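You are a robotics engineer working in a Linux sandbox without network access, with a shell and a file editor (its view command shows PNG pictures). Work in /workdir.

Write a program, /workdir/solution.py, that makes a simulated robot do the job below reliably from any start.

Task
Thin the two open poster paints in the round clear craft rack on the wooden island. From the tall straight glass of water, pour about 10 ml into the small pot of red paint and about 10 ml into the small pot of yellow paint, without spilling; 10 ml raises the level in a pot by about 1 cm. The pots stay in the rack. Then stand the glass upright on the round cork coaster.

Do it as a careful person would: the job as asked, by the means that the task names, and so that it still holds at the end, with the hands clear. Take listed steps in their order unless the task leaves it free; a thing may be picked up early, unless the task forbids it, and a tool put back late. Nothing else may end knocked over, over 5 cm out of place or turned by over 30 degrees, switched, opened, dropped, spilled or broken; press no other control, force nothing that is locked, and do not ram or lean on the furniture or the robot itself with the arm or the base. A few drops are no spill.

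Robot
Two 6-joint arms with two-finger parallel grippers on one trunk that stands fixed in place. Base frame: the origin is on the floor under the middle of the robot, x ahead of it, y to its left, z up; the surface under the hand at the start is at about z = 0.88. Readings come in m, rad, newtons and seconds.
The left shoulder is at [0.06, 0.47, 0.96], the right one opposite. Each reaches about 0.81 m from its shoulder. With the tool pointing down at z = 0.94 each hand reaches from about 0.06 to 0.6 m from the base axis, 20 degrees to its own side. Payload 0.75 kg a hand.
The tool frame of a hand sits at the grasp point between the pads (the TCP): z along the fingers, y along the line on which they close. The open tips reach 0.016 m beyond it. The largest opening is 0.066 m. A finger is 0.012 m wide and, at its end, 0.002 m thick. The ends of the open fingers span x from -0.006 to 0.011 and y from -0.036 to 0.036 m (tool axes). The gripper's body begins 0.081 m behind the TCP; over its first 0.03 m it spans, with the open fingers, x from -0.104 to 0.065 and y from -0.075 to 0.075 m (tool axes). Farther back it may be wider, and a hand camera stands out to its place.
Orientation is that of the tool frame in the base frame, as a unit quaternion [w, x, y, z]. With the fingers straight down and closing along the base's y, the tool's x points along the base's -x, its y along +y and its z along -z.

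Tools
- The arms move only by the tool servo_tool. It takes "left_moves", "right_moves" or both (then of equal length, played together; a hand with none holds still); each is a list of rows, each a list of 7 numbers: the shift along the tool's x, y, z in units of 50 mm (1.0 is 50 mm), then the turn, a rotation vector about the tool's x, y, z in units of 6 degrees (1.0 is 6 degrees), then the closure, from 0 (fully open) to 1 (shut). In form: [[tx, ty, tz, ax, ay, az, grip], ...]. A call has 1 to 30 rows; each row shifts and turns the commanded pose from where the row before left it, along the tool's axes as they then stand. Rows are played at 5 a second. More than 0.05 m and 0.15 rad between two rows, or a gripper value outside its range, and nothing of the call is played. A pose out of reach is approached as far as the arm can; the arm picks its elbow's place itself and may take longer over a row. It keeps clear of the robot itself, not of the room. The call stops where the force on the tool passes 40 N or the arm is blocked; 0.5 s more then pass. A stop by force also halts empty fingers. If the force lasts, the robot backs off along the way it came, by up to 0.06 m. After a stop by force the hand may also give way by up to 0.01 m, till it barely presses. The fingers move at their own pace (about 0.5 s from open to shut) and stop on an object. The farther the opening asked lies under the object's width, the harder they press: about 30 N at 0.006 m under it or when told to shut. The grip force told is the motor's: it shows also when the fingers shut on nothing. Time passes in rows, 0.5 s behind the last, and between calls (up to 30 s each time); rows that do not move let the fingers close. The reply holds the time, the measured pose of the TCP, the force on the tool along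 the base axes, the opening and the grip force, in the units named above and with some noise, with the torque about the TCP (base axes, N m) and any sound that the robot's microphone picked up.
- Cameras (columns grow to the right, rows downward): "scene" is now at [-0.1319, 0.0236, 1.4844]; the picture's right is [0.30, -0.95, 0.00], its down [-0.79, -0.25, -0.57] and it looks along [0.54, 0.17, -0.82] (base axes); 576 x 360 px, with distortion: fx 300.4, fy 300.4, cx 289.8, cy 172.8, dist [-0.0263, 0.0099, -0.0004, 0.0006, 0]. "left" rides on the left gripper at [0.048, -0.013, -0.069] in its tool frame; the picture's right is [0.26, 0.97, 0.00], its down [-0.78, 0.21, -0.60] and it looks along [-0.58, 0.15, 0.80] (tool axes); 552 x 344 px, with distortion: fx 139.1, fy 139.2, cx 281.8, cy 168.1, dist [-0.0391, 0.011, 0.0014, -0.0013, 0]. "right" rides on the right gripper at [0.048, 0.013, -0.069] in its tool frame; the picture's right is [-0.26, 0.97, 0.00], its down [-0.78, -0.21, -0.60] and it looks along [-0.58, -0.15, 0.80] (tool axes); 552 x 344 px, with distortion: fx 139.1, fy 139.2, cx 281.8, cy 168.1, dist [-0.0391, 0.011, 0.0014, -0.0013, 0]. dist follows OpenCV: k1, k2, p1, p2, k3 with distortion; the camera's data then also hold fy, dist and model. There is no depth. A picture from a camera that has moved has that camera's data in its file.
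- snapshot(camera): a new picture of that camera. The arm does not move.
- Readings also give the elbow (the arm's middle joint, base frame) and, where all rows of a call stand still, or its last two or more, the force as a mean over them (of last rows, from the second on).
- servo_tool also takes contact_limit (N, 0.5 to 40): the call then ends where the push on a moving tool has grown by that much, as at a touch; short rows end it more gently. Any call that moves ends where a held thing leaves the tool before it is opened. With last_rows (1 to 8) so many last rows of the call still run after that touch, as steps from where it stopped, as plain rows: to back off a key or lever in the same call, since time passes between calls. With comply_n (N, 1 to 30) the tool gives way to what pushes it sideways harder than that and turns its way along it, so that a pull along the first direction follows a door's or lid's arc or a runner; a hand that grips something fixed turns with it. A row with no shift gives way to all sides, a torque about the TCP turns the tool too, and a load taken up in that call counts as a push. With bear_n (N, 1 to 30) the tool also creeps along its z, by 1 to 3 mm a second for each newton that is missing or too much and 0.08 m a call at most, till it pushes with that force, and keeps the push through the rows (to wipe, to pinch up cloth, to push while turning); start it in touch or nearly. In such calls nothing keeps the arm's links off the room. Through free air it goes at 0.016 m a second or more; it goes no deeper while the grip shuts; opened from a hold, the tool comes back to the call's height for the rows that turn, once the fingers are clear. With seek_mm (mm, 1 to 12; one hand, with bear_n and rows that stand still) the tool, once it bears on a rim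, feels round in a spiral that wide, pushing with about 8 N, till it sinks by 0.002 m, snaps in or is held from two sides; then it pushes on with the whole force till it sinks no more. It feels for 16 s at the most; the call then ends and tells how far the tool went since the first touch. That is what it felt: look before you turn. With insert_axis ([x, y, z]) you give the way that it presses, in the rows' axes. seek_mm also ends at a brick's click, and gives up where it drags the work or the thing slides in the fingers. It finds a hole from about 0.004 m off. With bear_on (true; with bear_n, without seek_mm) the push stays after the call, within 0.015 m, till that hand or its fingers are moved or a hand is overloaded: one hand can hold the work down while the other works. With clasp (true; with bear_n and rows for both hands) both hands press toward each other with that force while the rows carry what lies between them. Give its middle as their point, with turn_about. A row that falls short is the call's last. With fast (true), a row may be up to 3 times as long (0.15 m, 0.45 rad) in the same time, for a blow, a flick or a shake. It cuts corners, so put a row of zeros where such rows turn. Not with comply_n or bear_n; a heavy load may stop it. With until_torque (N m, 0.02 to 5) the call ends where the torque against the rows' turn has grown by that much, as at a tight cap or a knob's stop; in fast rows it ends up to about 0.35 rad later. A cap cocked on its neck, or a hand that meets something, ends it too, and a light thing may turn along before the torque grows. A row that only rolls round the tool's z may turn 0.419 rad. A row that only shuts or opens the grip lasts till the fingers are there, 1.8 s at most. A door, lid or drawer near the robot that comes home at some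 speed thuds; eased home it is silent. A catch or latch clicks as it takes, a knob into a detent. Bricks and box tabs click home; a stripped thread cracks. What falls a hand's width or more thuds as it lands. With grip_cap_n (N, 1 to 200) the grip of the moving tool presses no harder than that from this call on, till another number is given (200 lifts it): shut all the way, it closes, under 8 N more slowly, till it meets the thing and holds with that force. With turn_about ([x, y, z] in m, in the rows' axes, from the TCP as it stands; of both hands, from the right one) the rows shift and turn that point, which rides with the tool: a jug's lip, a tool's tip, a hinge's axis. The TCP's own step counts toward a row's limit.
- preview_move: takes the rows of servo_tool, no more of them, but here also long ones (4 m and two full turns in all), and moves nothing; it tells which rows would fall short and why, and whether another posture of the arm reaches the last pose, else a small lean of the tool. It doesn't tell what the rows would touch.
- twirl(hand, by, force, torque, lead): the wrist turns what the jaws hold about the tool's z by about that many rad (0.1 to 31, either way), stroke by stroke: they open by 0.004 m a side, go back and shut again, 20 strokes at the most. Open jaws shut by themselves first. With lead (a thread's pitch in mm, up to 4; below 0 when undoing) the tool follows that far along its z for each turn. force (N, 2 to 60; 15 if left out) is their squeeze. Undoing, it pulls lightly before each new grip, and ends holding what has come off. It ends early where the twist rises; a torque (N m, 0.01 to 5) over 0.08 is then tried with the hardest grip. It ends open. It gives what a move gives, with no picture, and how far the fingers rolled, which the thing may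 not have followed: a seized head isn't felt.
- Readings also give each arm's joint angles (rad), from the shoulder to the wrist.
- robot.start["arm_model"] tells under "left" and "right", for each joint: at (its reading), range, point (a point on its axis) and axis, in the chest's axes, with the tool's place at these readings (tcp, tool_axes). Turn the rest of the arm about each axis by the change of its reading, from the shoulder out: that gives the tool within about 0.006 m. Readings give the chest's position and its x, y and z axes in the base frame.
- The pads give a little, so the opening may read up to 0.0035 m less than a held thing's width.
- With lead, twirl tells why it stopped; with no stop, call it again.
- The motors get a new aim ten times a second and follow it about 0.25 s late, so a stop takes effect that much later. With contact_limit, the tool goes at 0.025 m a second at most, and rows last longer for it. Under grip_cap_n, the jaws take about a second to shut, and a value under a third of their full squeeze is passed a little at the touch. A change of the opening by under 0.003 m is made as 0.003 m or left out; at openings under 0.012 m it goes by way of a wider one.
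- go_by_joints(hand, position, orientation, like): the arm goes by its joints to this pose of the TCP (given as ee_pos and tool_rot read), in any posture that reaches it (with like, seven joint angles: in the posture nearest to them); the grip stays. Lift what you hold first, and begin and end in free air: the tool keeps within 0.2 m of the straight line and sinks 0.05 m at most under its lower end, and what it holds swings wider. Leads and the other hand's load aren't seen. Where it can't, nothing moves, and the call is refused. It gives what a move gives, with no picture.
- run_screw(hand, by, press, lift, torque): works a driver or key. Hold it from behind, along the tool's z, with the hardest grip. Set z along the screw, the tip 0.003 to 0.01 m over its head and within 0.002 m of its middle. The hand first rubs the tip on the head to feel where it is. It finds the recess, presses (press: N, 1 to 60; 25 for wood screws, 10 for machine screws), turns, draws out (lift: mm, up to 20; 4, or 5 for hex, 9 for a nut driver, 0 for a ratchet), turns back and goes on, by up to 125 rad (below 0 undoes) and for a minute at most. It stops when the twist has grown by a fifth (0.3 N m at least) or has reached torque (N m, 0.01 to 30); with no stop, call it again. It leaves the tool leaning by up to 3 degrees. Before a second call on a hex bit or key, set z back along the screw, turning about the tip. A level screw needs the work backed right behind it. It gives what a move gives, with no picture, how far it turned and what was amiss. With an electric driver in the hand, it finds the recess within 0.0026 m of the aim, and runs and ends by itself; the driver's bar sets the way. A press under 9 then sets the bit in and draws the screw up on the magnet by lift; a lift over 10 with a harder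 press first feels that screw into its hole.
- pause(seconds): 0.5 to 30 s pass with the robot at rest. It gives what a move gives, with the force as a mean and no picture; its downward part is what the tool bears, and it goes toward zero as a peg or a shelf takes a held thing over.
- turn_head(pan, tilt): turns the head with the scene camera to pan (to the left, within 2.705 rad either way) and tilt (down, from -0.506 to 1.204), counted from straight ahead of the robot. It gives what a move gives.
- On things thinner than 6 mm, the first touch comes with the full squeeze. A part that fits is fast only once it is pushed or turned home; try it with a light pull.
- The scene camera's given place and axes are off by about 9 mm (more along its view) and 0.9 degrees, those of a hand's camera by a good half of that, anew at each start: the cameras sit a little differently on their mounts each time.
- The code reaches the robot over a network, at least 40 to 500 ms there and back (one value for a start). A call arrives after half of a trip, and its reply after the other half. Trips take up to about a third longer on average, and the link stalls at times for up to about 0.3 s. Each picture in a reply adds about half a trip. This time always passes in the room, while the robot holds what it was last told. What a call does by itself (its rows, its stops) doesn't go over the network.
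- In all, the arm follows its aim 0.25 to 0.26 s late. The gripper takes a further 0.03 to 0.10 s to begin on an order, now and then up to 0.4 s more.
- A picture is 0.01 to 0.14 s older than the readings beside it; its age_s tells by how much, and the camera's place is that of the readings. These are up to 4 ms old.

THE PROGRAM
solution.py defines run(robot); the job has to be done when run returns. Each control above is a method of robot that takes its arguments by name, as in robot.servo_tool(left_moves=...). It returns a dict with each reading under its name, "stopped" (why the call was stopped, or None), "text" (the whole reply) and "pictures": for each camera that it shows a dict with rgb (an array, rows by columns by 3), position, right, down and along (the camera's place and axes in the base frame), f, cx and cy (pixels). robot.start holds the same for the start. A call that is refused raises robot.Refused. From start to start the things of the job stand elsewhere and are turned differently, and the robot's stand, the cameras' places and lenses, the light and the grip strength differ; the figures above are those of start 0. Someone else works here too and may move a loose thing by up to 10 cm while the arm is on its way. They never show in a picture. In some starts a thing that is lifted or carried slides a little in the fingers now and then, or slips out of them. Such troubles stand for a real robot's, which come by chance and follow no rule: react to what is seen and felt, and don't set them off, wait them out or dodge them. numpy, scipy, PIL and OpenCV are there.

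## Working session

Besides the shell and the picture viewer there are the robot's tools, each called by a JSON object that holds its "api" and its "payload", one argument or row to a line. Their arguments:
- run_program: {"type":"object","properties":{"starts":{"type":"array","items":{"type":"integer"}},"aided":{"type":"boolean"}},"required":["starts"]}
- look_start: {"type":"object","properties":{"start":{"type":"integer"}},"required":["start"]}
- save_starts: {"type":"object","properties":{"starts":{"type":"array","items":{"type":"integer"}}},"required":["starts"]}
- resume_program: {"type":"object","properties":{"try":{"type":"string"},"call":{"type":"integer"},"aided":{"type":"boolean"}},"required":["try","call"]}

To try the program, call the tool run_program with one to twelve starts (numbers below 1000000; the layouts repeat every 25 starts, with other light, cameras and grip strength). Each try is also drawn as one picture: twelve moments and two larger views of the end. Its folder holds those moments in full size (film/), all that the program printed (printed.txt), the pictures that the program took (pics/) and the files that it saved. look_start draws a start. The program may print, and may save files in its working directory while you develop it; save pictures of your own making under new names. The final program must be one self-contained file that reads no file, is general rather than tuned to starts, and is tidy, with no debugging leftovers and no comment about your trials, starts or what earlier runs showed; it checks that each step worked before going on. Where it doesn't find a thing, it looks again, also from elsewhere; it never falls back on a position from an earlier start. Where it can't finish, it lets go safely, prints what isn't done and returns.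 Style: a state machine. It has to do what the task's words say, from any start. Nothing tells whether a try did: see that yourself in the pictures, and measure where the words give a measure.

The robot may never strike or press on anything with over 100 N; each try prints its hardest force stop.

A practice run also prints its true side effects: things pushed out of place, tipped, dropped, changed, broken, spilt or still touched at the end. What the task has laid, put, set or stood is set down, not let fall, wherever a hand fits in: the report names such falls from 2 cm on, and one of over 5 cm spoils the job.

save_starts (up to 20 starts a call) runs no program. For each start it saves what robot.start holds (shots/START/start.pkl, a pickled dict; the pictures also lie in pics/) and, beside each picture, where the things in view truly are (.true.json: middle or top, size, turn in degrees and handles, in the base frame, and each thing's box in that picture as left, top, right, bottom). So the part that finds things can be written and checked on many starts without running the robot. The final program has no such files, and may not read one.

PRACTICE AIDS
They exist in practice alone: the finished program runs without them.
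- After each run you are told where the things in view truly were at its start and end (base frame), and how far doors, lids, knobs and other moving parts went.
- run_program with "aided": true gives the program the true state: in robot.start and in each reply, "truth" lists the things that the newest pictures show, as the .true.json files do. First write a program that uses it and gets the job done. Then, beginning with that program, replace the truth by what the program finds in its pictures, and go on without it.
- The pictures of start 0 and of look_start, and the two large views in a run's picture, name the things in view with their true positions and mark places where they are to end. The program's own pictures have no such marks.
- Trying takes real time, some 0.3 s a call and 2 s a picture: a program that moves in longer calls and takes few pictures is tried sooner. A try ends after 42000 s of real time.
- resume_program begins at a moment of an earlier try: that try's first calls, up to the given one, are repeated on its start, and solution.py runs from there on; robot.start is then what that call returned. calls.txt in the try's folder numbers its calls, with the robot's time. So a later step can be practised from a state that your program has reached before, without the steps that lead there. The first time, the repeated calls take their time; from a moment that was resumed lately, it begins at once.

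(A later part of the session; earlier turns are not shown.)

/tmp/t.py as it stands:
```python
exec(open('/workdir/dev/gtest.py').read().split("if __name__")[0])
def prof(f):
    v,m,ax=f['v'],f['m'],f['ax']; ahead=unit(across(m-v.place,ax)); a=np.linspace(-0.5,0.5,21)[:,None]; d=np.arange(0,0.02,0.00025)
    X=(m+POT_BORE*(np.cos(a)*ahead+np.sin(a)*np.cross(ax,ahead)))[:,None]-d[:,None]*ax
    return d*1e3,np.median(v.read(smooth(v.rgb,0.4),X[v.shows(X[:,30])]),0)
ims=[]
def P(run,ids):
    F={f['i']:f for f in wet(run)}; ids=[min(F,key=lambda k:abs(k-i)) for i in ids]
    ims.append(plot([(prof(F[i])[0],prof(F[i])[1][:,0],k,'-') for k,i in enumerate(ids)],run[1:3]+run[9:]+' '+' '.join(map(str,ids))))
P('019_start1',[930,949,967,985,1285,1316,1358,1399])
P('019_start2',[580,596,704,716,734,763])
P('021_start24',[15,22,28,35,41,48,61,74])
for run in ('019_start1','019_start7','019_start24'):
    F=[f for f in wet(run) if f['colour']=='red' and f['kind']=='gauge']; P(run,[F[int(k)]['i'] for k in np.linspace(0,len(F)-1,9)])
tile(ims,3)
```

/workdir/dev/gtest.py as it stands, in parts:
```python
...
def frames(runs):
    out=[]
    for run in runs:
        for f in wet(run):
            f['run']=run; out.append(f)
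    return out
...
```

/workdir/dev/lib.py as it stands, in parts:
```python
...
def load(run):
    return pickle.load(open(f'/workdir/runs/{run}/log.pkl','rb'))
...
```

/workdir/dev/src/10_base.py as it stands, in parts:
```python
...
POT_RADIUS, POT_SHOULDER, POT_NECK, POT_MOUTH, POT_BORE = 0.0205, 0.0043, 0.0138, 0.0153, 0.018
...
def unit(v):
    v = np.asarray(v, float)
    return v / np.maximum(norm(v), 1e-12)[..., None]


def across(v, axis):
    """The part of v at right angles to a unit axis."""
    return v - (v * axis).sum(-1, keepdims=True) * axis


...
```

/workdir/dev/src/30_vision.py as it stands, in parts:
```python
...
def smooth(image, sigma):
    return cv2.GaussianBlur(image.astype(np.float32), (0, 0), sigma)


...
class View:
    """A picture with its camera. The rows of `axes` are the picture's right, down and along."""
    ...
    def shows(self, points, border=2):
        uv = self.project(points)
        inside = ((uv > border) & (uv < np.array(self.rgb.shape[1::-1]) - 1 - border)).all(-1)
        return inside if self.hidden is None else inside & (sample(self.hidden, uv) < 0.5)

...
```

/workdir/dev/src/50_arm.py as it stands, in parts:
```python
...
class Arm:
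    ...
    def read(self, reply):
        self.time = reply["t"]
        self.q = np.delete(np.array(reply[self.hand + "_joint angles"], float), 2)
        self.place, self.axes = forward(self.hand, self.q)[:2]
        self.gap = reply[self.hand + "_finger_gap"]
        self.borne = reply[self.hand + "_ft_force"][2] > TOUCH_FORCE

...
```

View /workdir/dev/s2.png

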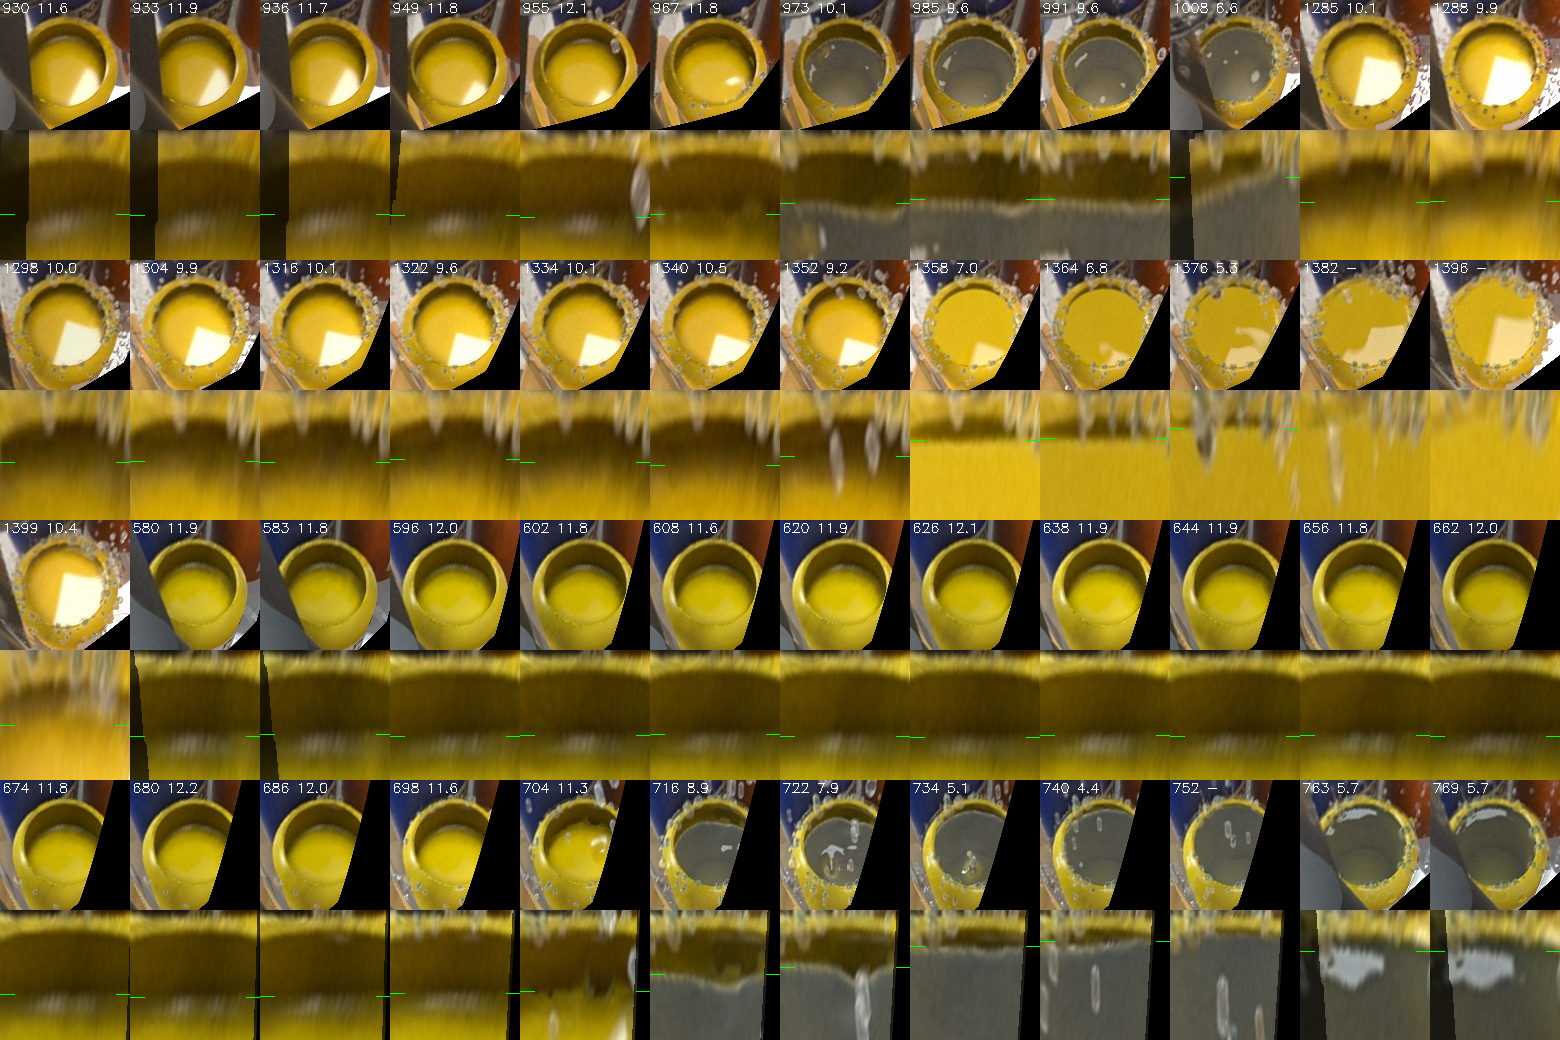

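View /workdir/dev/s.png

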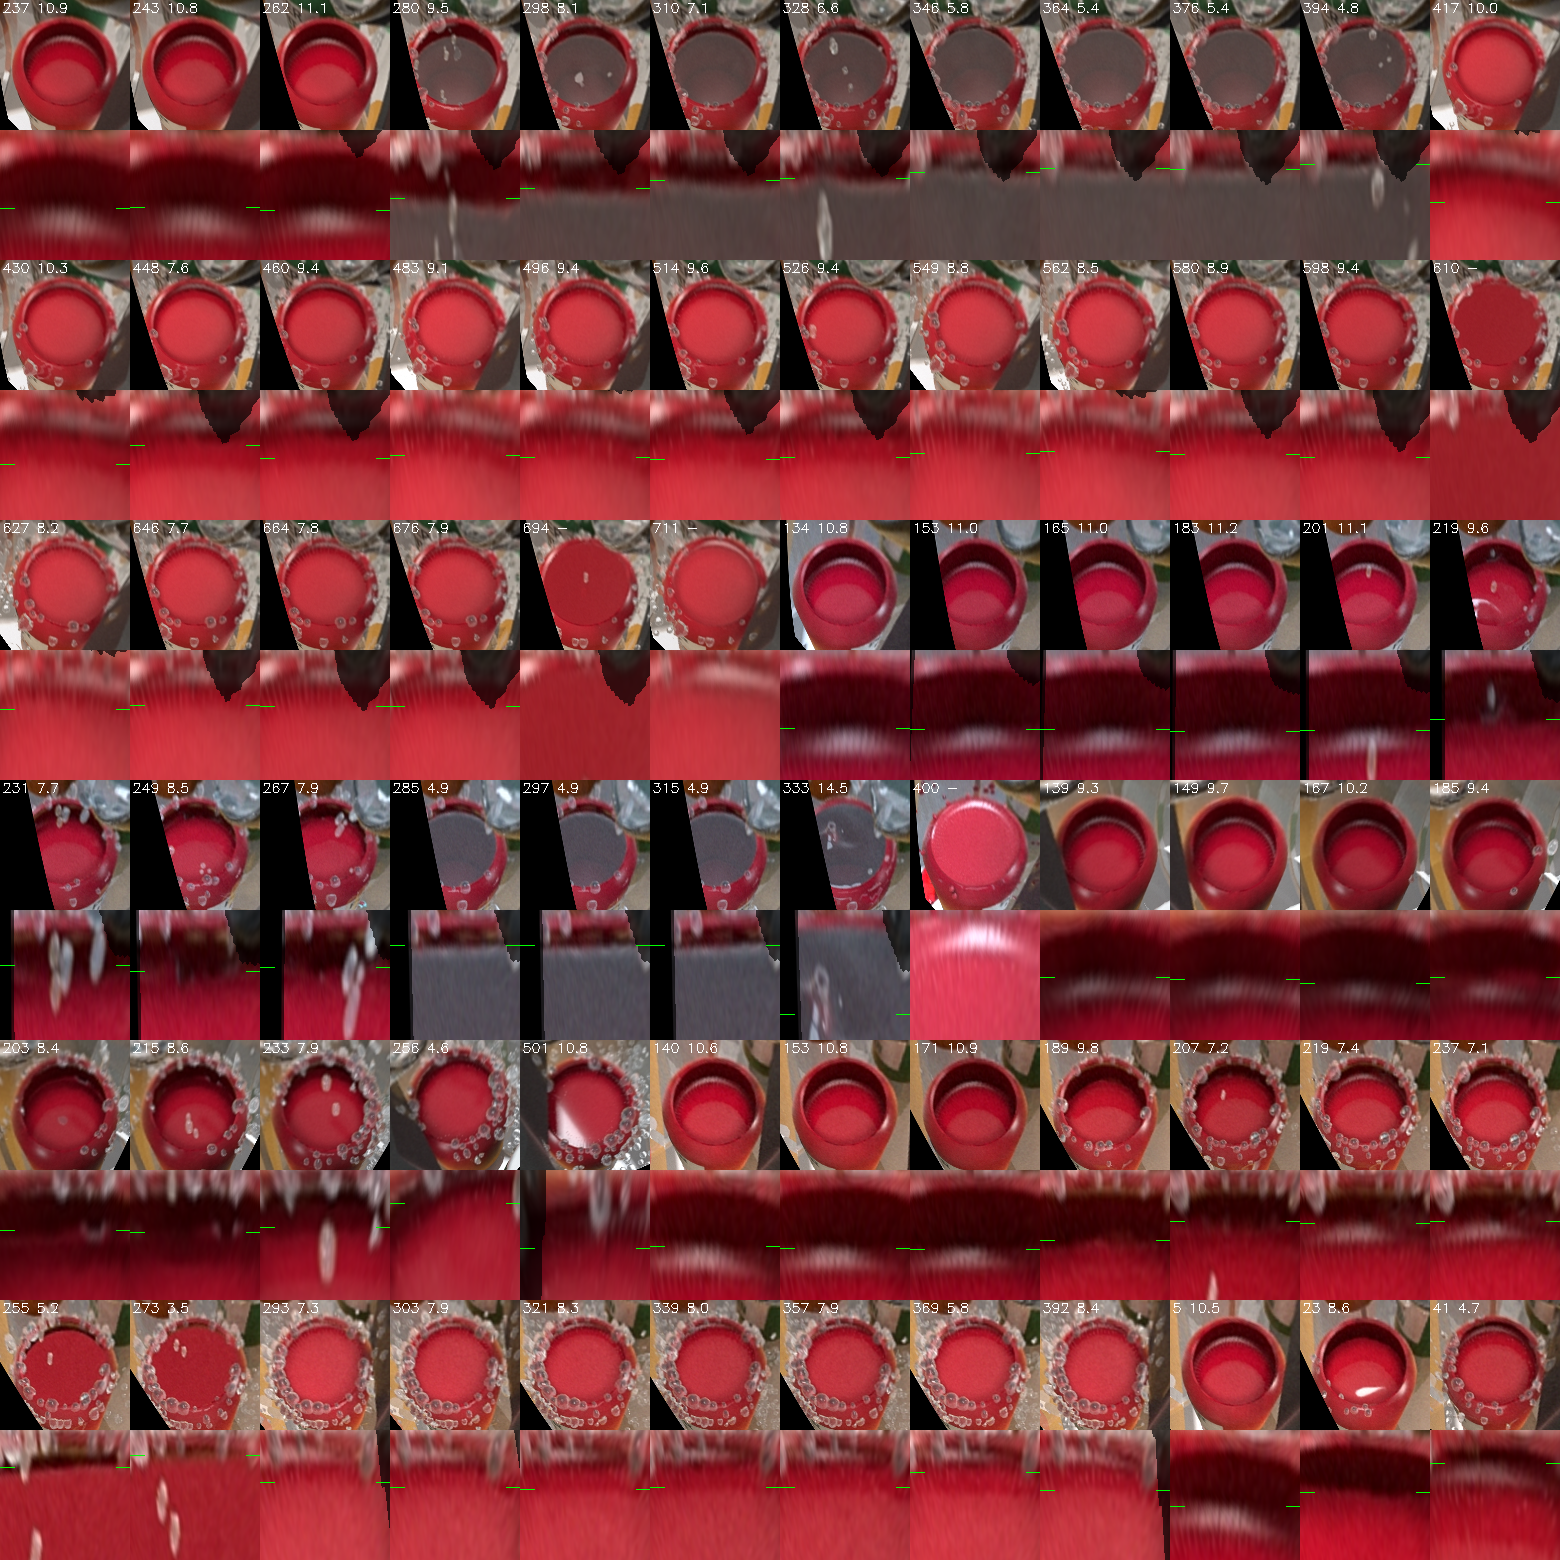

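```bash
cd /workdir; sed -i '1s/.*/__name__="lib"; exec(open("\/workdir\/dev\/gtest.py").read())/' /tmp/t.py; python /tmp/t.py
```

```text
(no output)
```

View /workdir/dev/s.png

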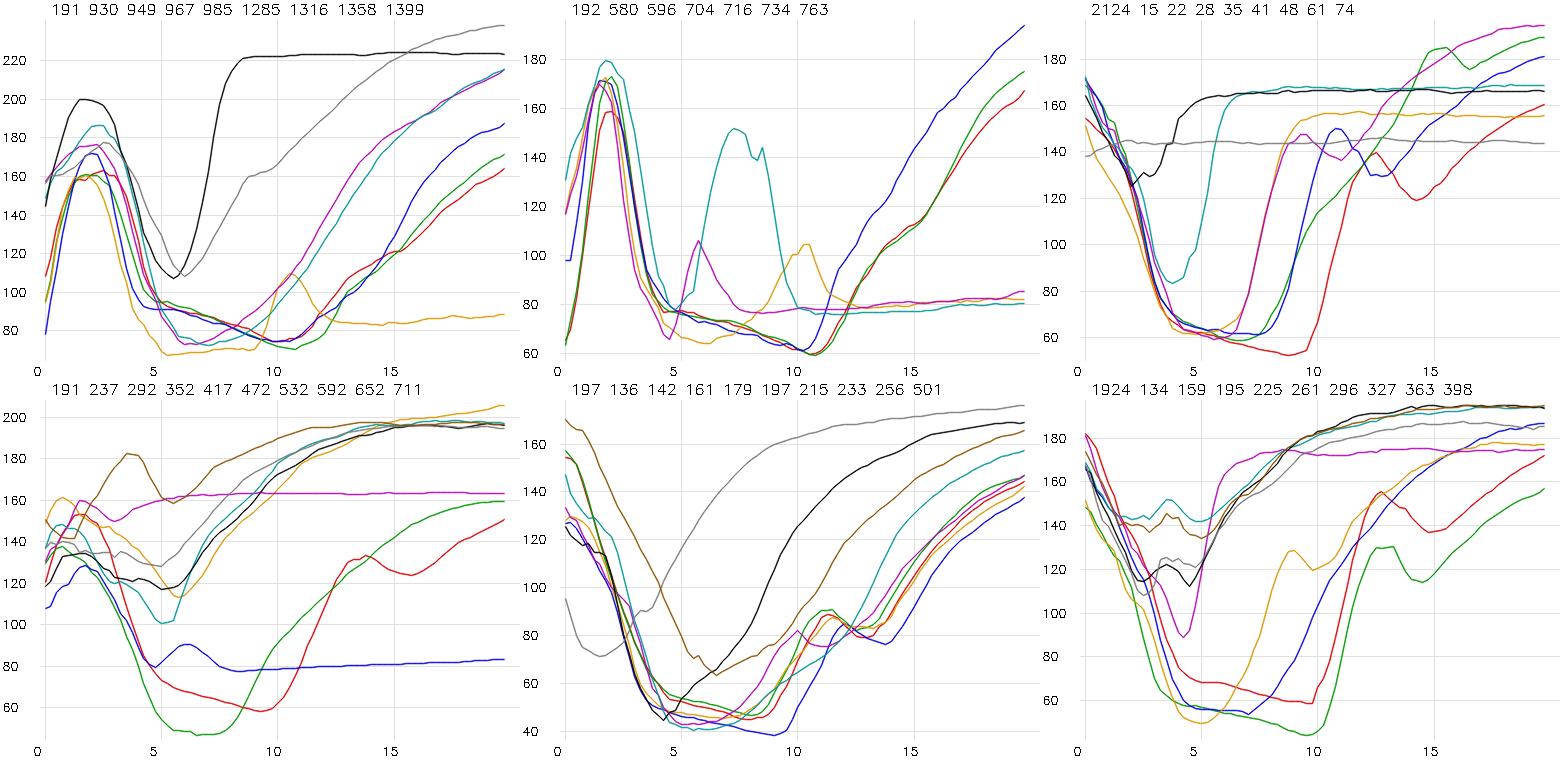

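```bash
cd /workdir; cat > dev/g2.py <<'E'
__name__="lib"; exec(open("/workdir/dev/gtest.py").read())
import os
if not os.path.exists('/workdir/dev/wetframes.pkl'):
    F=frames(['019_start1','019_start2','019_start7','019_start24','020_start24','021_start24'])
    pickle.dump([dict(f,v=(f['v'].picture,f['v'].place,f['v'].axes,f['v'].hidden.astype(np.uint8))) for f in F if f['kind']=='gauge'],open('/workdir/dev/wetframes.pkl','wb'))
F=pickle.load(open('/workdir/dev/wetframes.pkl','rb'))
def band(view, mouth, up):
    sight = mouth - view.place
    ahead, angles = unit(across(sight, up)), np.linspace(-0.5, 0.5, 21)[:, None]
    overhung = (POT_BORE - POT_MOUTH) * -(sight @ up) / (sight @ ahead + POT_MOUTH)
    depths = np.arange(overhung - 0.0005, 0.017, 0.0001)
    wall = mouth + POT_BORE * (np.cos(angles) * ahead + np.sin(angles) * np.cross(up, ahead))
    wall = wall[:, None] - depths[:, None] * up
    wall = wall[view.shows(wall[:, len(depths) // 3])]
    if len(wall) < 7: return None
    light = np.percentile(view.read(smooth(np.log(view.rgb.sum(2) + 40.0), 0.4), wall), 40, axis=0)
    floor = np.minimum.accumulate(light); risen = light - floor > 0.12
    if not risen.any(): return None
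    k=risen.argmax()
    return depths[k], floor[k], light[min(k+12,len(light)-1)]-floor[k], overhung
key=None; line=[]
for f in F:
    v=View(*f['v'][:3],f['v'][3].astype(np.float32)); b=band(v,f['m'],f['ax'])
    if (f['run'],f['colour'])!=key:
        key=(f['run'],f['colour']); dry=b; last=None; print('\n',key,'over %.1f'%(b[3]*1e3),end=': ')
    s=None if b is None else (b[0]*1e3,b[1]-dry[1],b[2])
    if (s is None)!=(last is None) or s is not None and (abs(s[0]-last[0])>0.5 or abs(s[1]-last[1])>0.15):
        print('%d:'%f['i']+('-' if s is None else '%.1f/%.2f/%.2f'%s),end='  '); last=s
E
python dev/g2.py
```

```text
 ('019_start1', 'red') over 3.9: 237:10.2/0.00/0.63  280:9.0/0.04/0.59  292:8.3/-0.17/0.49  298:7.5/0.01/0.71  310:6.6/0.03/0.70  334:6.1/0.22/0.77  346:5.3/0.53/0.37  358:5.3/0.68/0.28  394:4.5/0.42/0.53  400:4.3/0.64/0.26  406:-  417:7.8/0.62/0.20  442:7.0/0.56/0.28  472:-  483:8.4/0.78/0.26  489:7.7/0.64/0.24  508:7.1/0.60/0.25  520:4.0/0.89/-0.19  532:6.1/0.48/0.30  538:-  549:7.5/0.78/0.24  555:8.1/0.70/0.24  574:7.1/0.67/0.21  592:8.0/0.67/0.24  598:7.5/0.65/0.18  610:-  624:7.9/0.87/0.18  640:7.3/0.75/0.25  682:3.4/1.07/-0.11  694:-  708:12.5/1.16/0.13  711:11.8/1.07/0.13  
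 ('019_start1', 'yellow') over 4.1: 930:11.2/0.00/0.37  955:11.7/-0.07/0.36  973:9.6/-0.14/0.54  979:8.9/-0.06/0.58  997:8.3/0.04/0.61  1008:5.7/0.16/0.29  1285:8.1/-0.04/0.23  1316:9.1/-0.03/0.28  1328:8.6/-0.00/0.28  1334:9.2/-0.04/0.32  1358:6.3/0.31/0.62  1370:7.7/0.02/0.31  1376:5.1/0.60/0.29  1382:-  1399:7.3/0.36/0.25  
 ('019_start2', 'red') over 3.4: 128:10.1/0.00/0.83  159:10.7/-0.02/0.85  213:9.7/-0.02/0.83  225:6.7/0.06/0.30  231:7.3/0.05/0.32  237:6.7/-0.07/0.37  243:7.3/0.00/0.41  249:8.2/-0.07/0.45  255:7.3/-0.11/0.34  261:8.3/-0.08/0.43  267:7.6/-0.13/0.62  273:6.7/-0.14/0.53  279:5.2/0.09/0.89  285:4.7/0.40/0.78  327:3.2/0.83/0.23  333:-  397:3.6/1.62/0.22  
 ('019_start2', 'yellow') over 3.0: 577:11.5/0.00/0.44  704:10.9/0.02/0.46  710:8.2/0.09/0.18  716:7.7/0.09/0.33  728:6.3/0.05/0.67  734:4.8/0.19/0.60  740:4.2/0.36/0.44  746:3.6/0.41/0.26  752:-  763:5.4/0.48/0.58  
 ('019_start7', 'red') over 3.2: 136:8.8/0.00/0.65  155:9.3/0.00/0.61  185:8.2/0.06/0.44  221:7.4/-0.07/0.37  227:5.3/-0.08/0.42  239:4.3/0.25/0.50  245:3.8/0.26/0.44  256:4.5/0.52/0.33  495:6.0/0.46/0.11  498:7.1/0.30/0.16  501:9.1/0.30/0.27  
 ('019_start24', 'red') over 3.6: 134:10.2/0.00/0.81  159:10.3/-0.18/0.87  189:9.3/-0.07/0.56  195:8.5/-0.08/0.54  201:7.5/-0.16/0.56  207:6.6/-0.17/0.43  225:5.9/-0.12/0.50  249:5.6/0.05/0.78  255:4.8/0.15/0.81  261:4.8/0.41/0.61  273:3.3/0.69/0.28  279:3.1/0.96/0.05  290:-  293:7.2/0.90/0.24  303:6.2/0.76/0.20  309:7.5/0.74/0.28  315:3.2/0.89/-0.12  321:5.9/0.66/0.23  327:3.3/0.82/-0.15  333:2.8/0.73/0.10  345:3.6/0.77/-0.08  351:2.8/0.60/0.24  375:3.2/0.81/0.12  381:3.1/0.61/0.12  392:7.8/0.82/0.28  395:3.3/0.87/0.07  398:7.5/0.79/0.28  
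 ('020_start24', 'red') over 3.6: 5:9.9/0.00/0.71  19:8.0/-0.08/0.81  29:5.0/-0.07/0.74  41:4.1/-0.04/0.77  
 ('021_start24', 'red') over 3.7: 9:9.8/0.00/0.86  22:8.0/-0.03/0.48  35:7.0/0.04/0.73  48:4.7/0.23/0.73  61:3.5/0.74/0.27  67:4.0/0.76/0.12  74:-  
```

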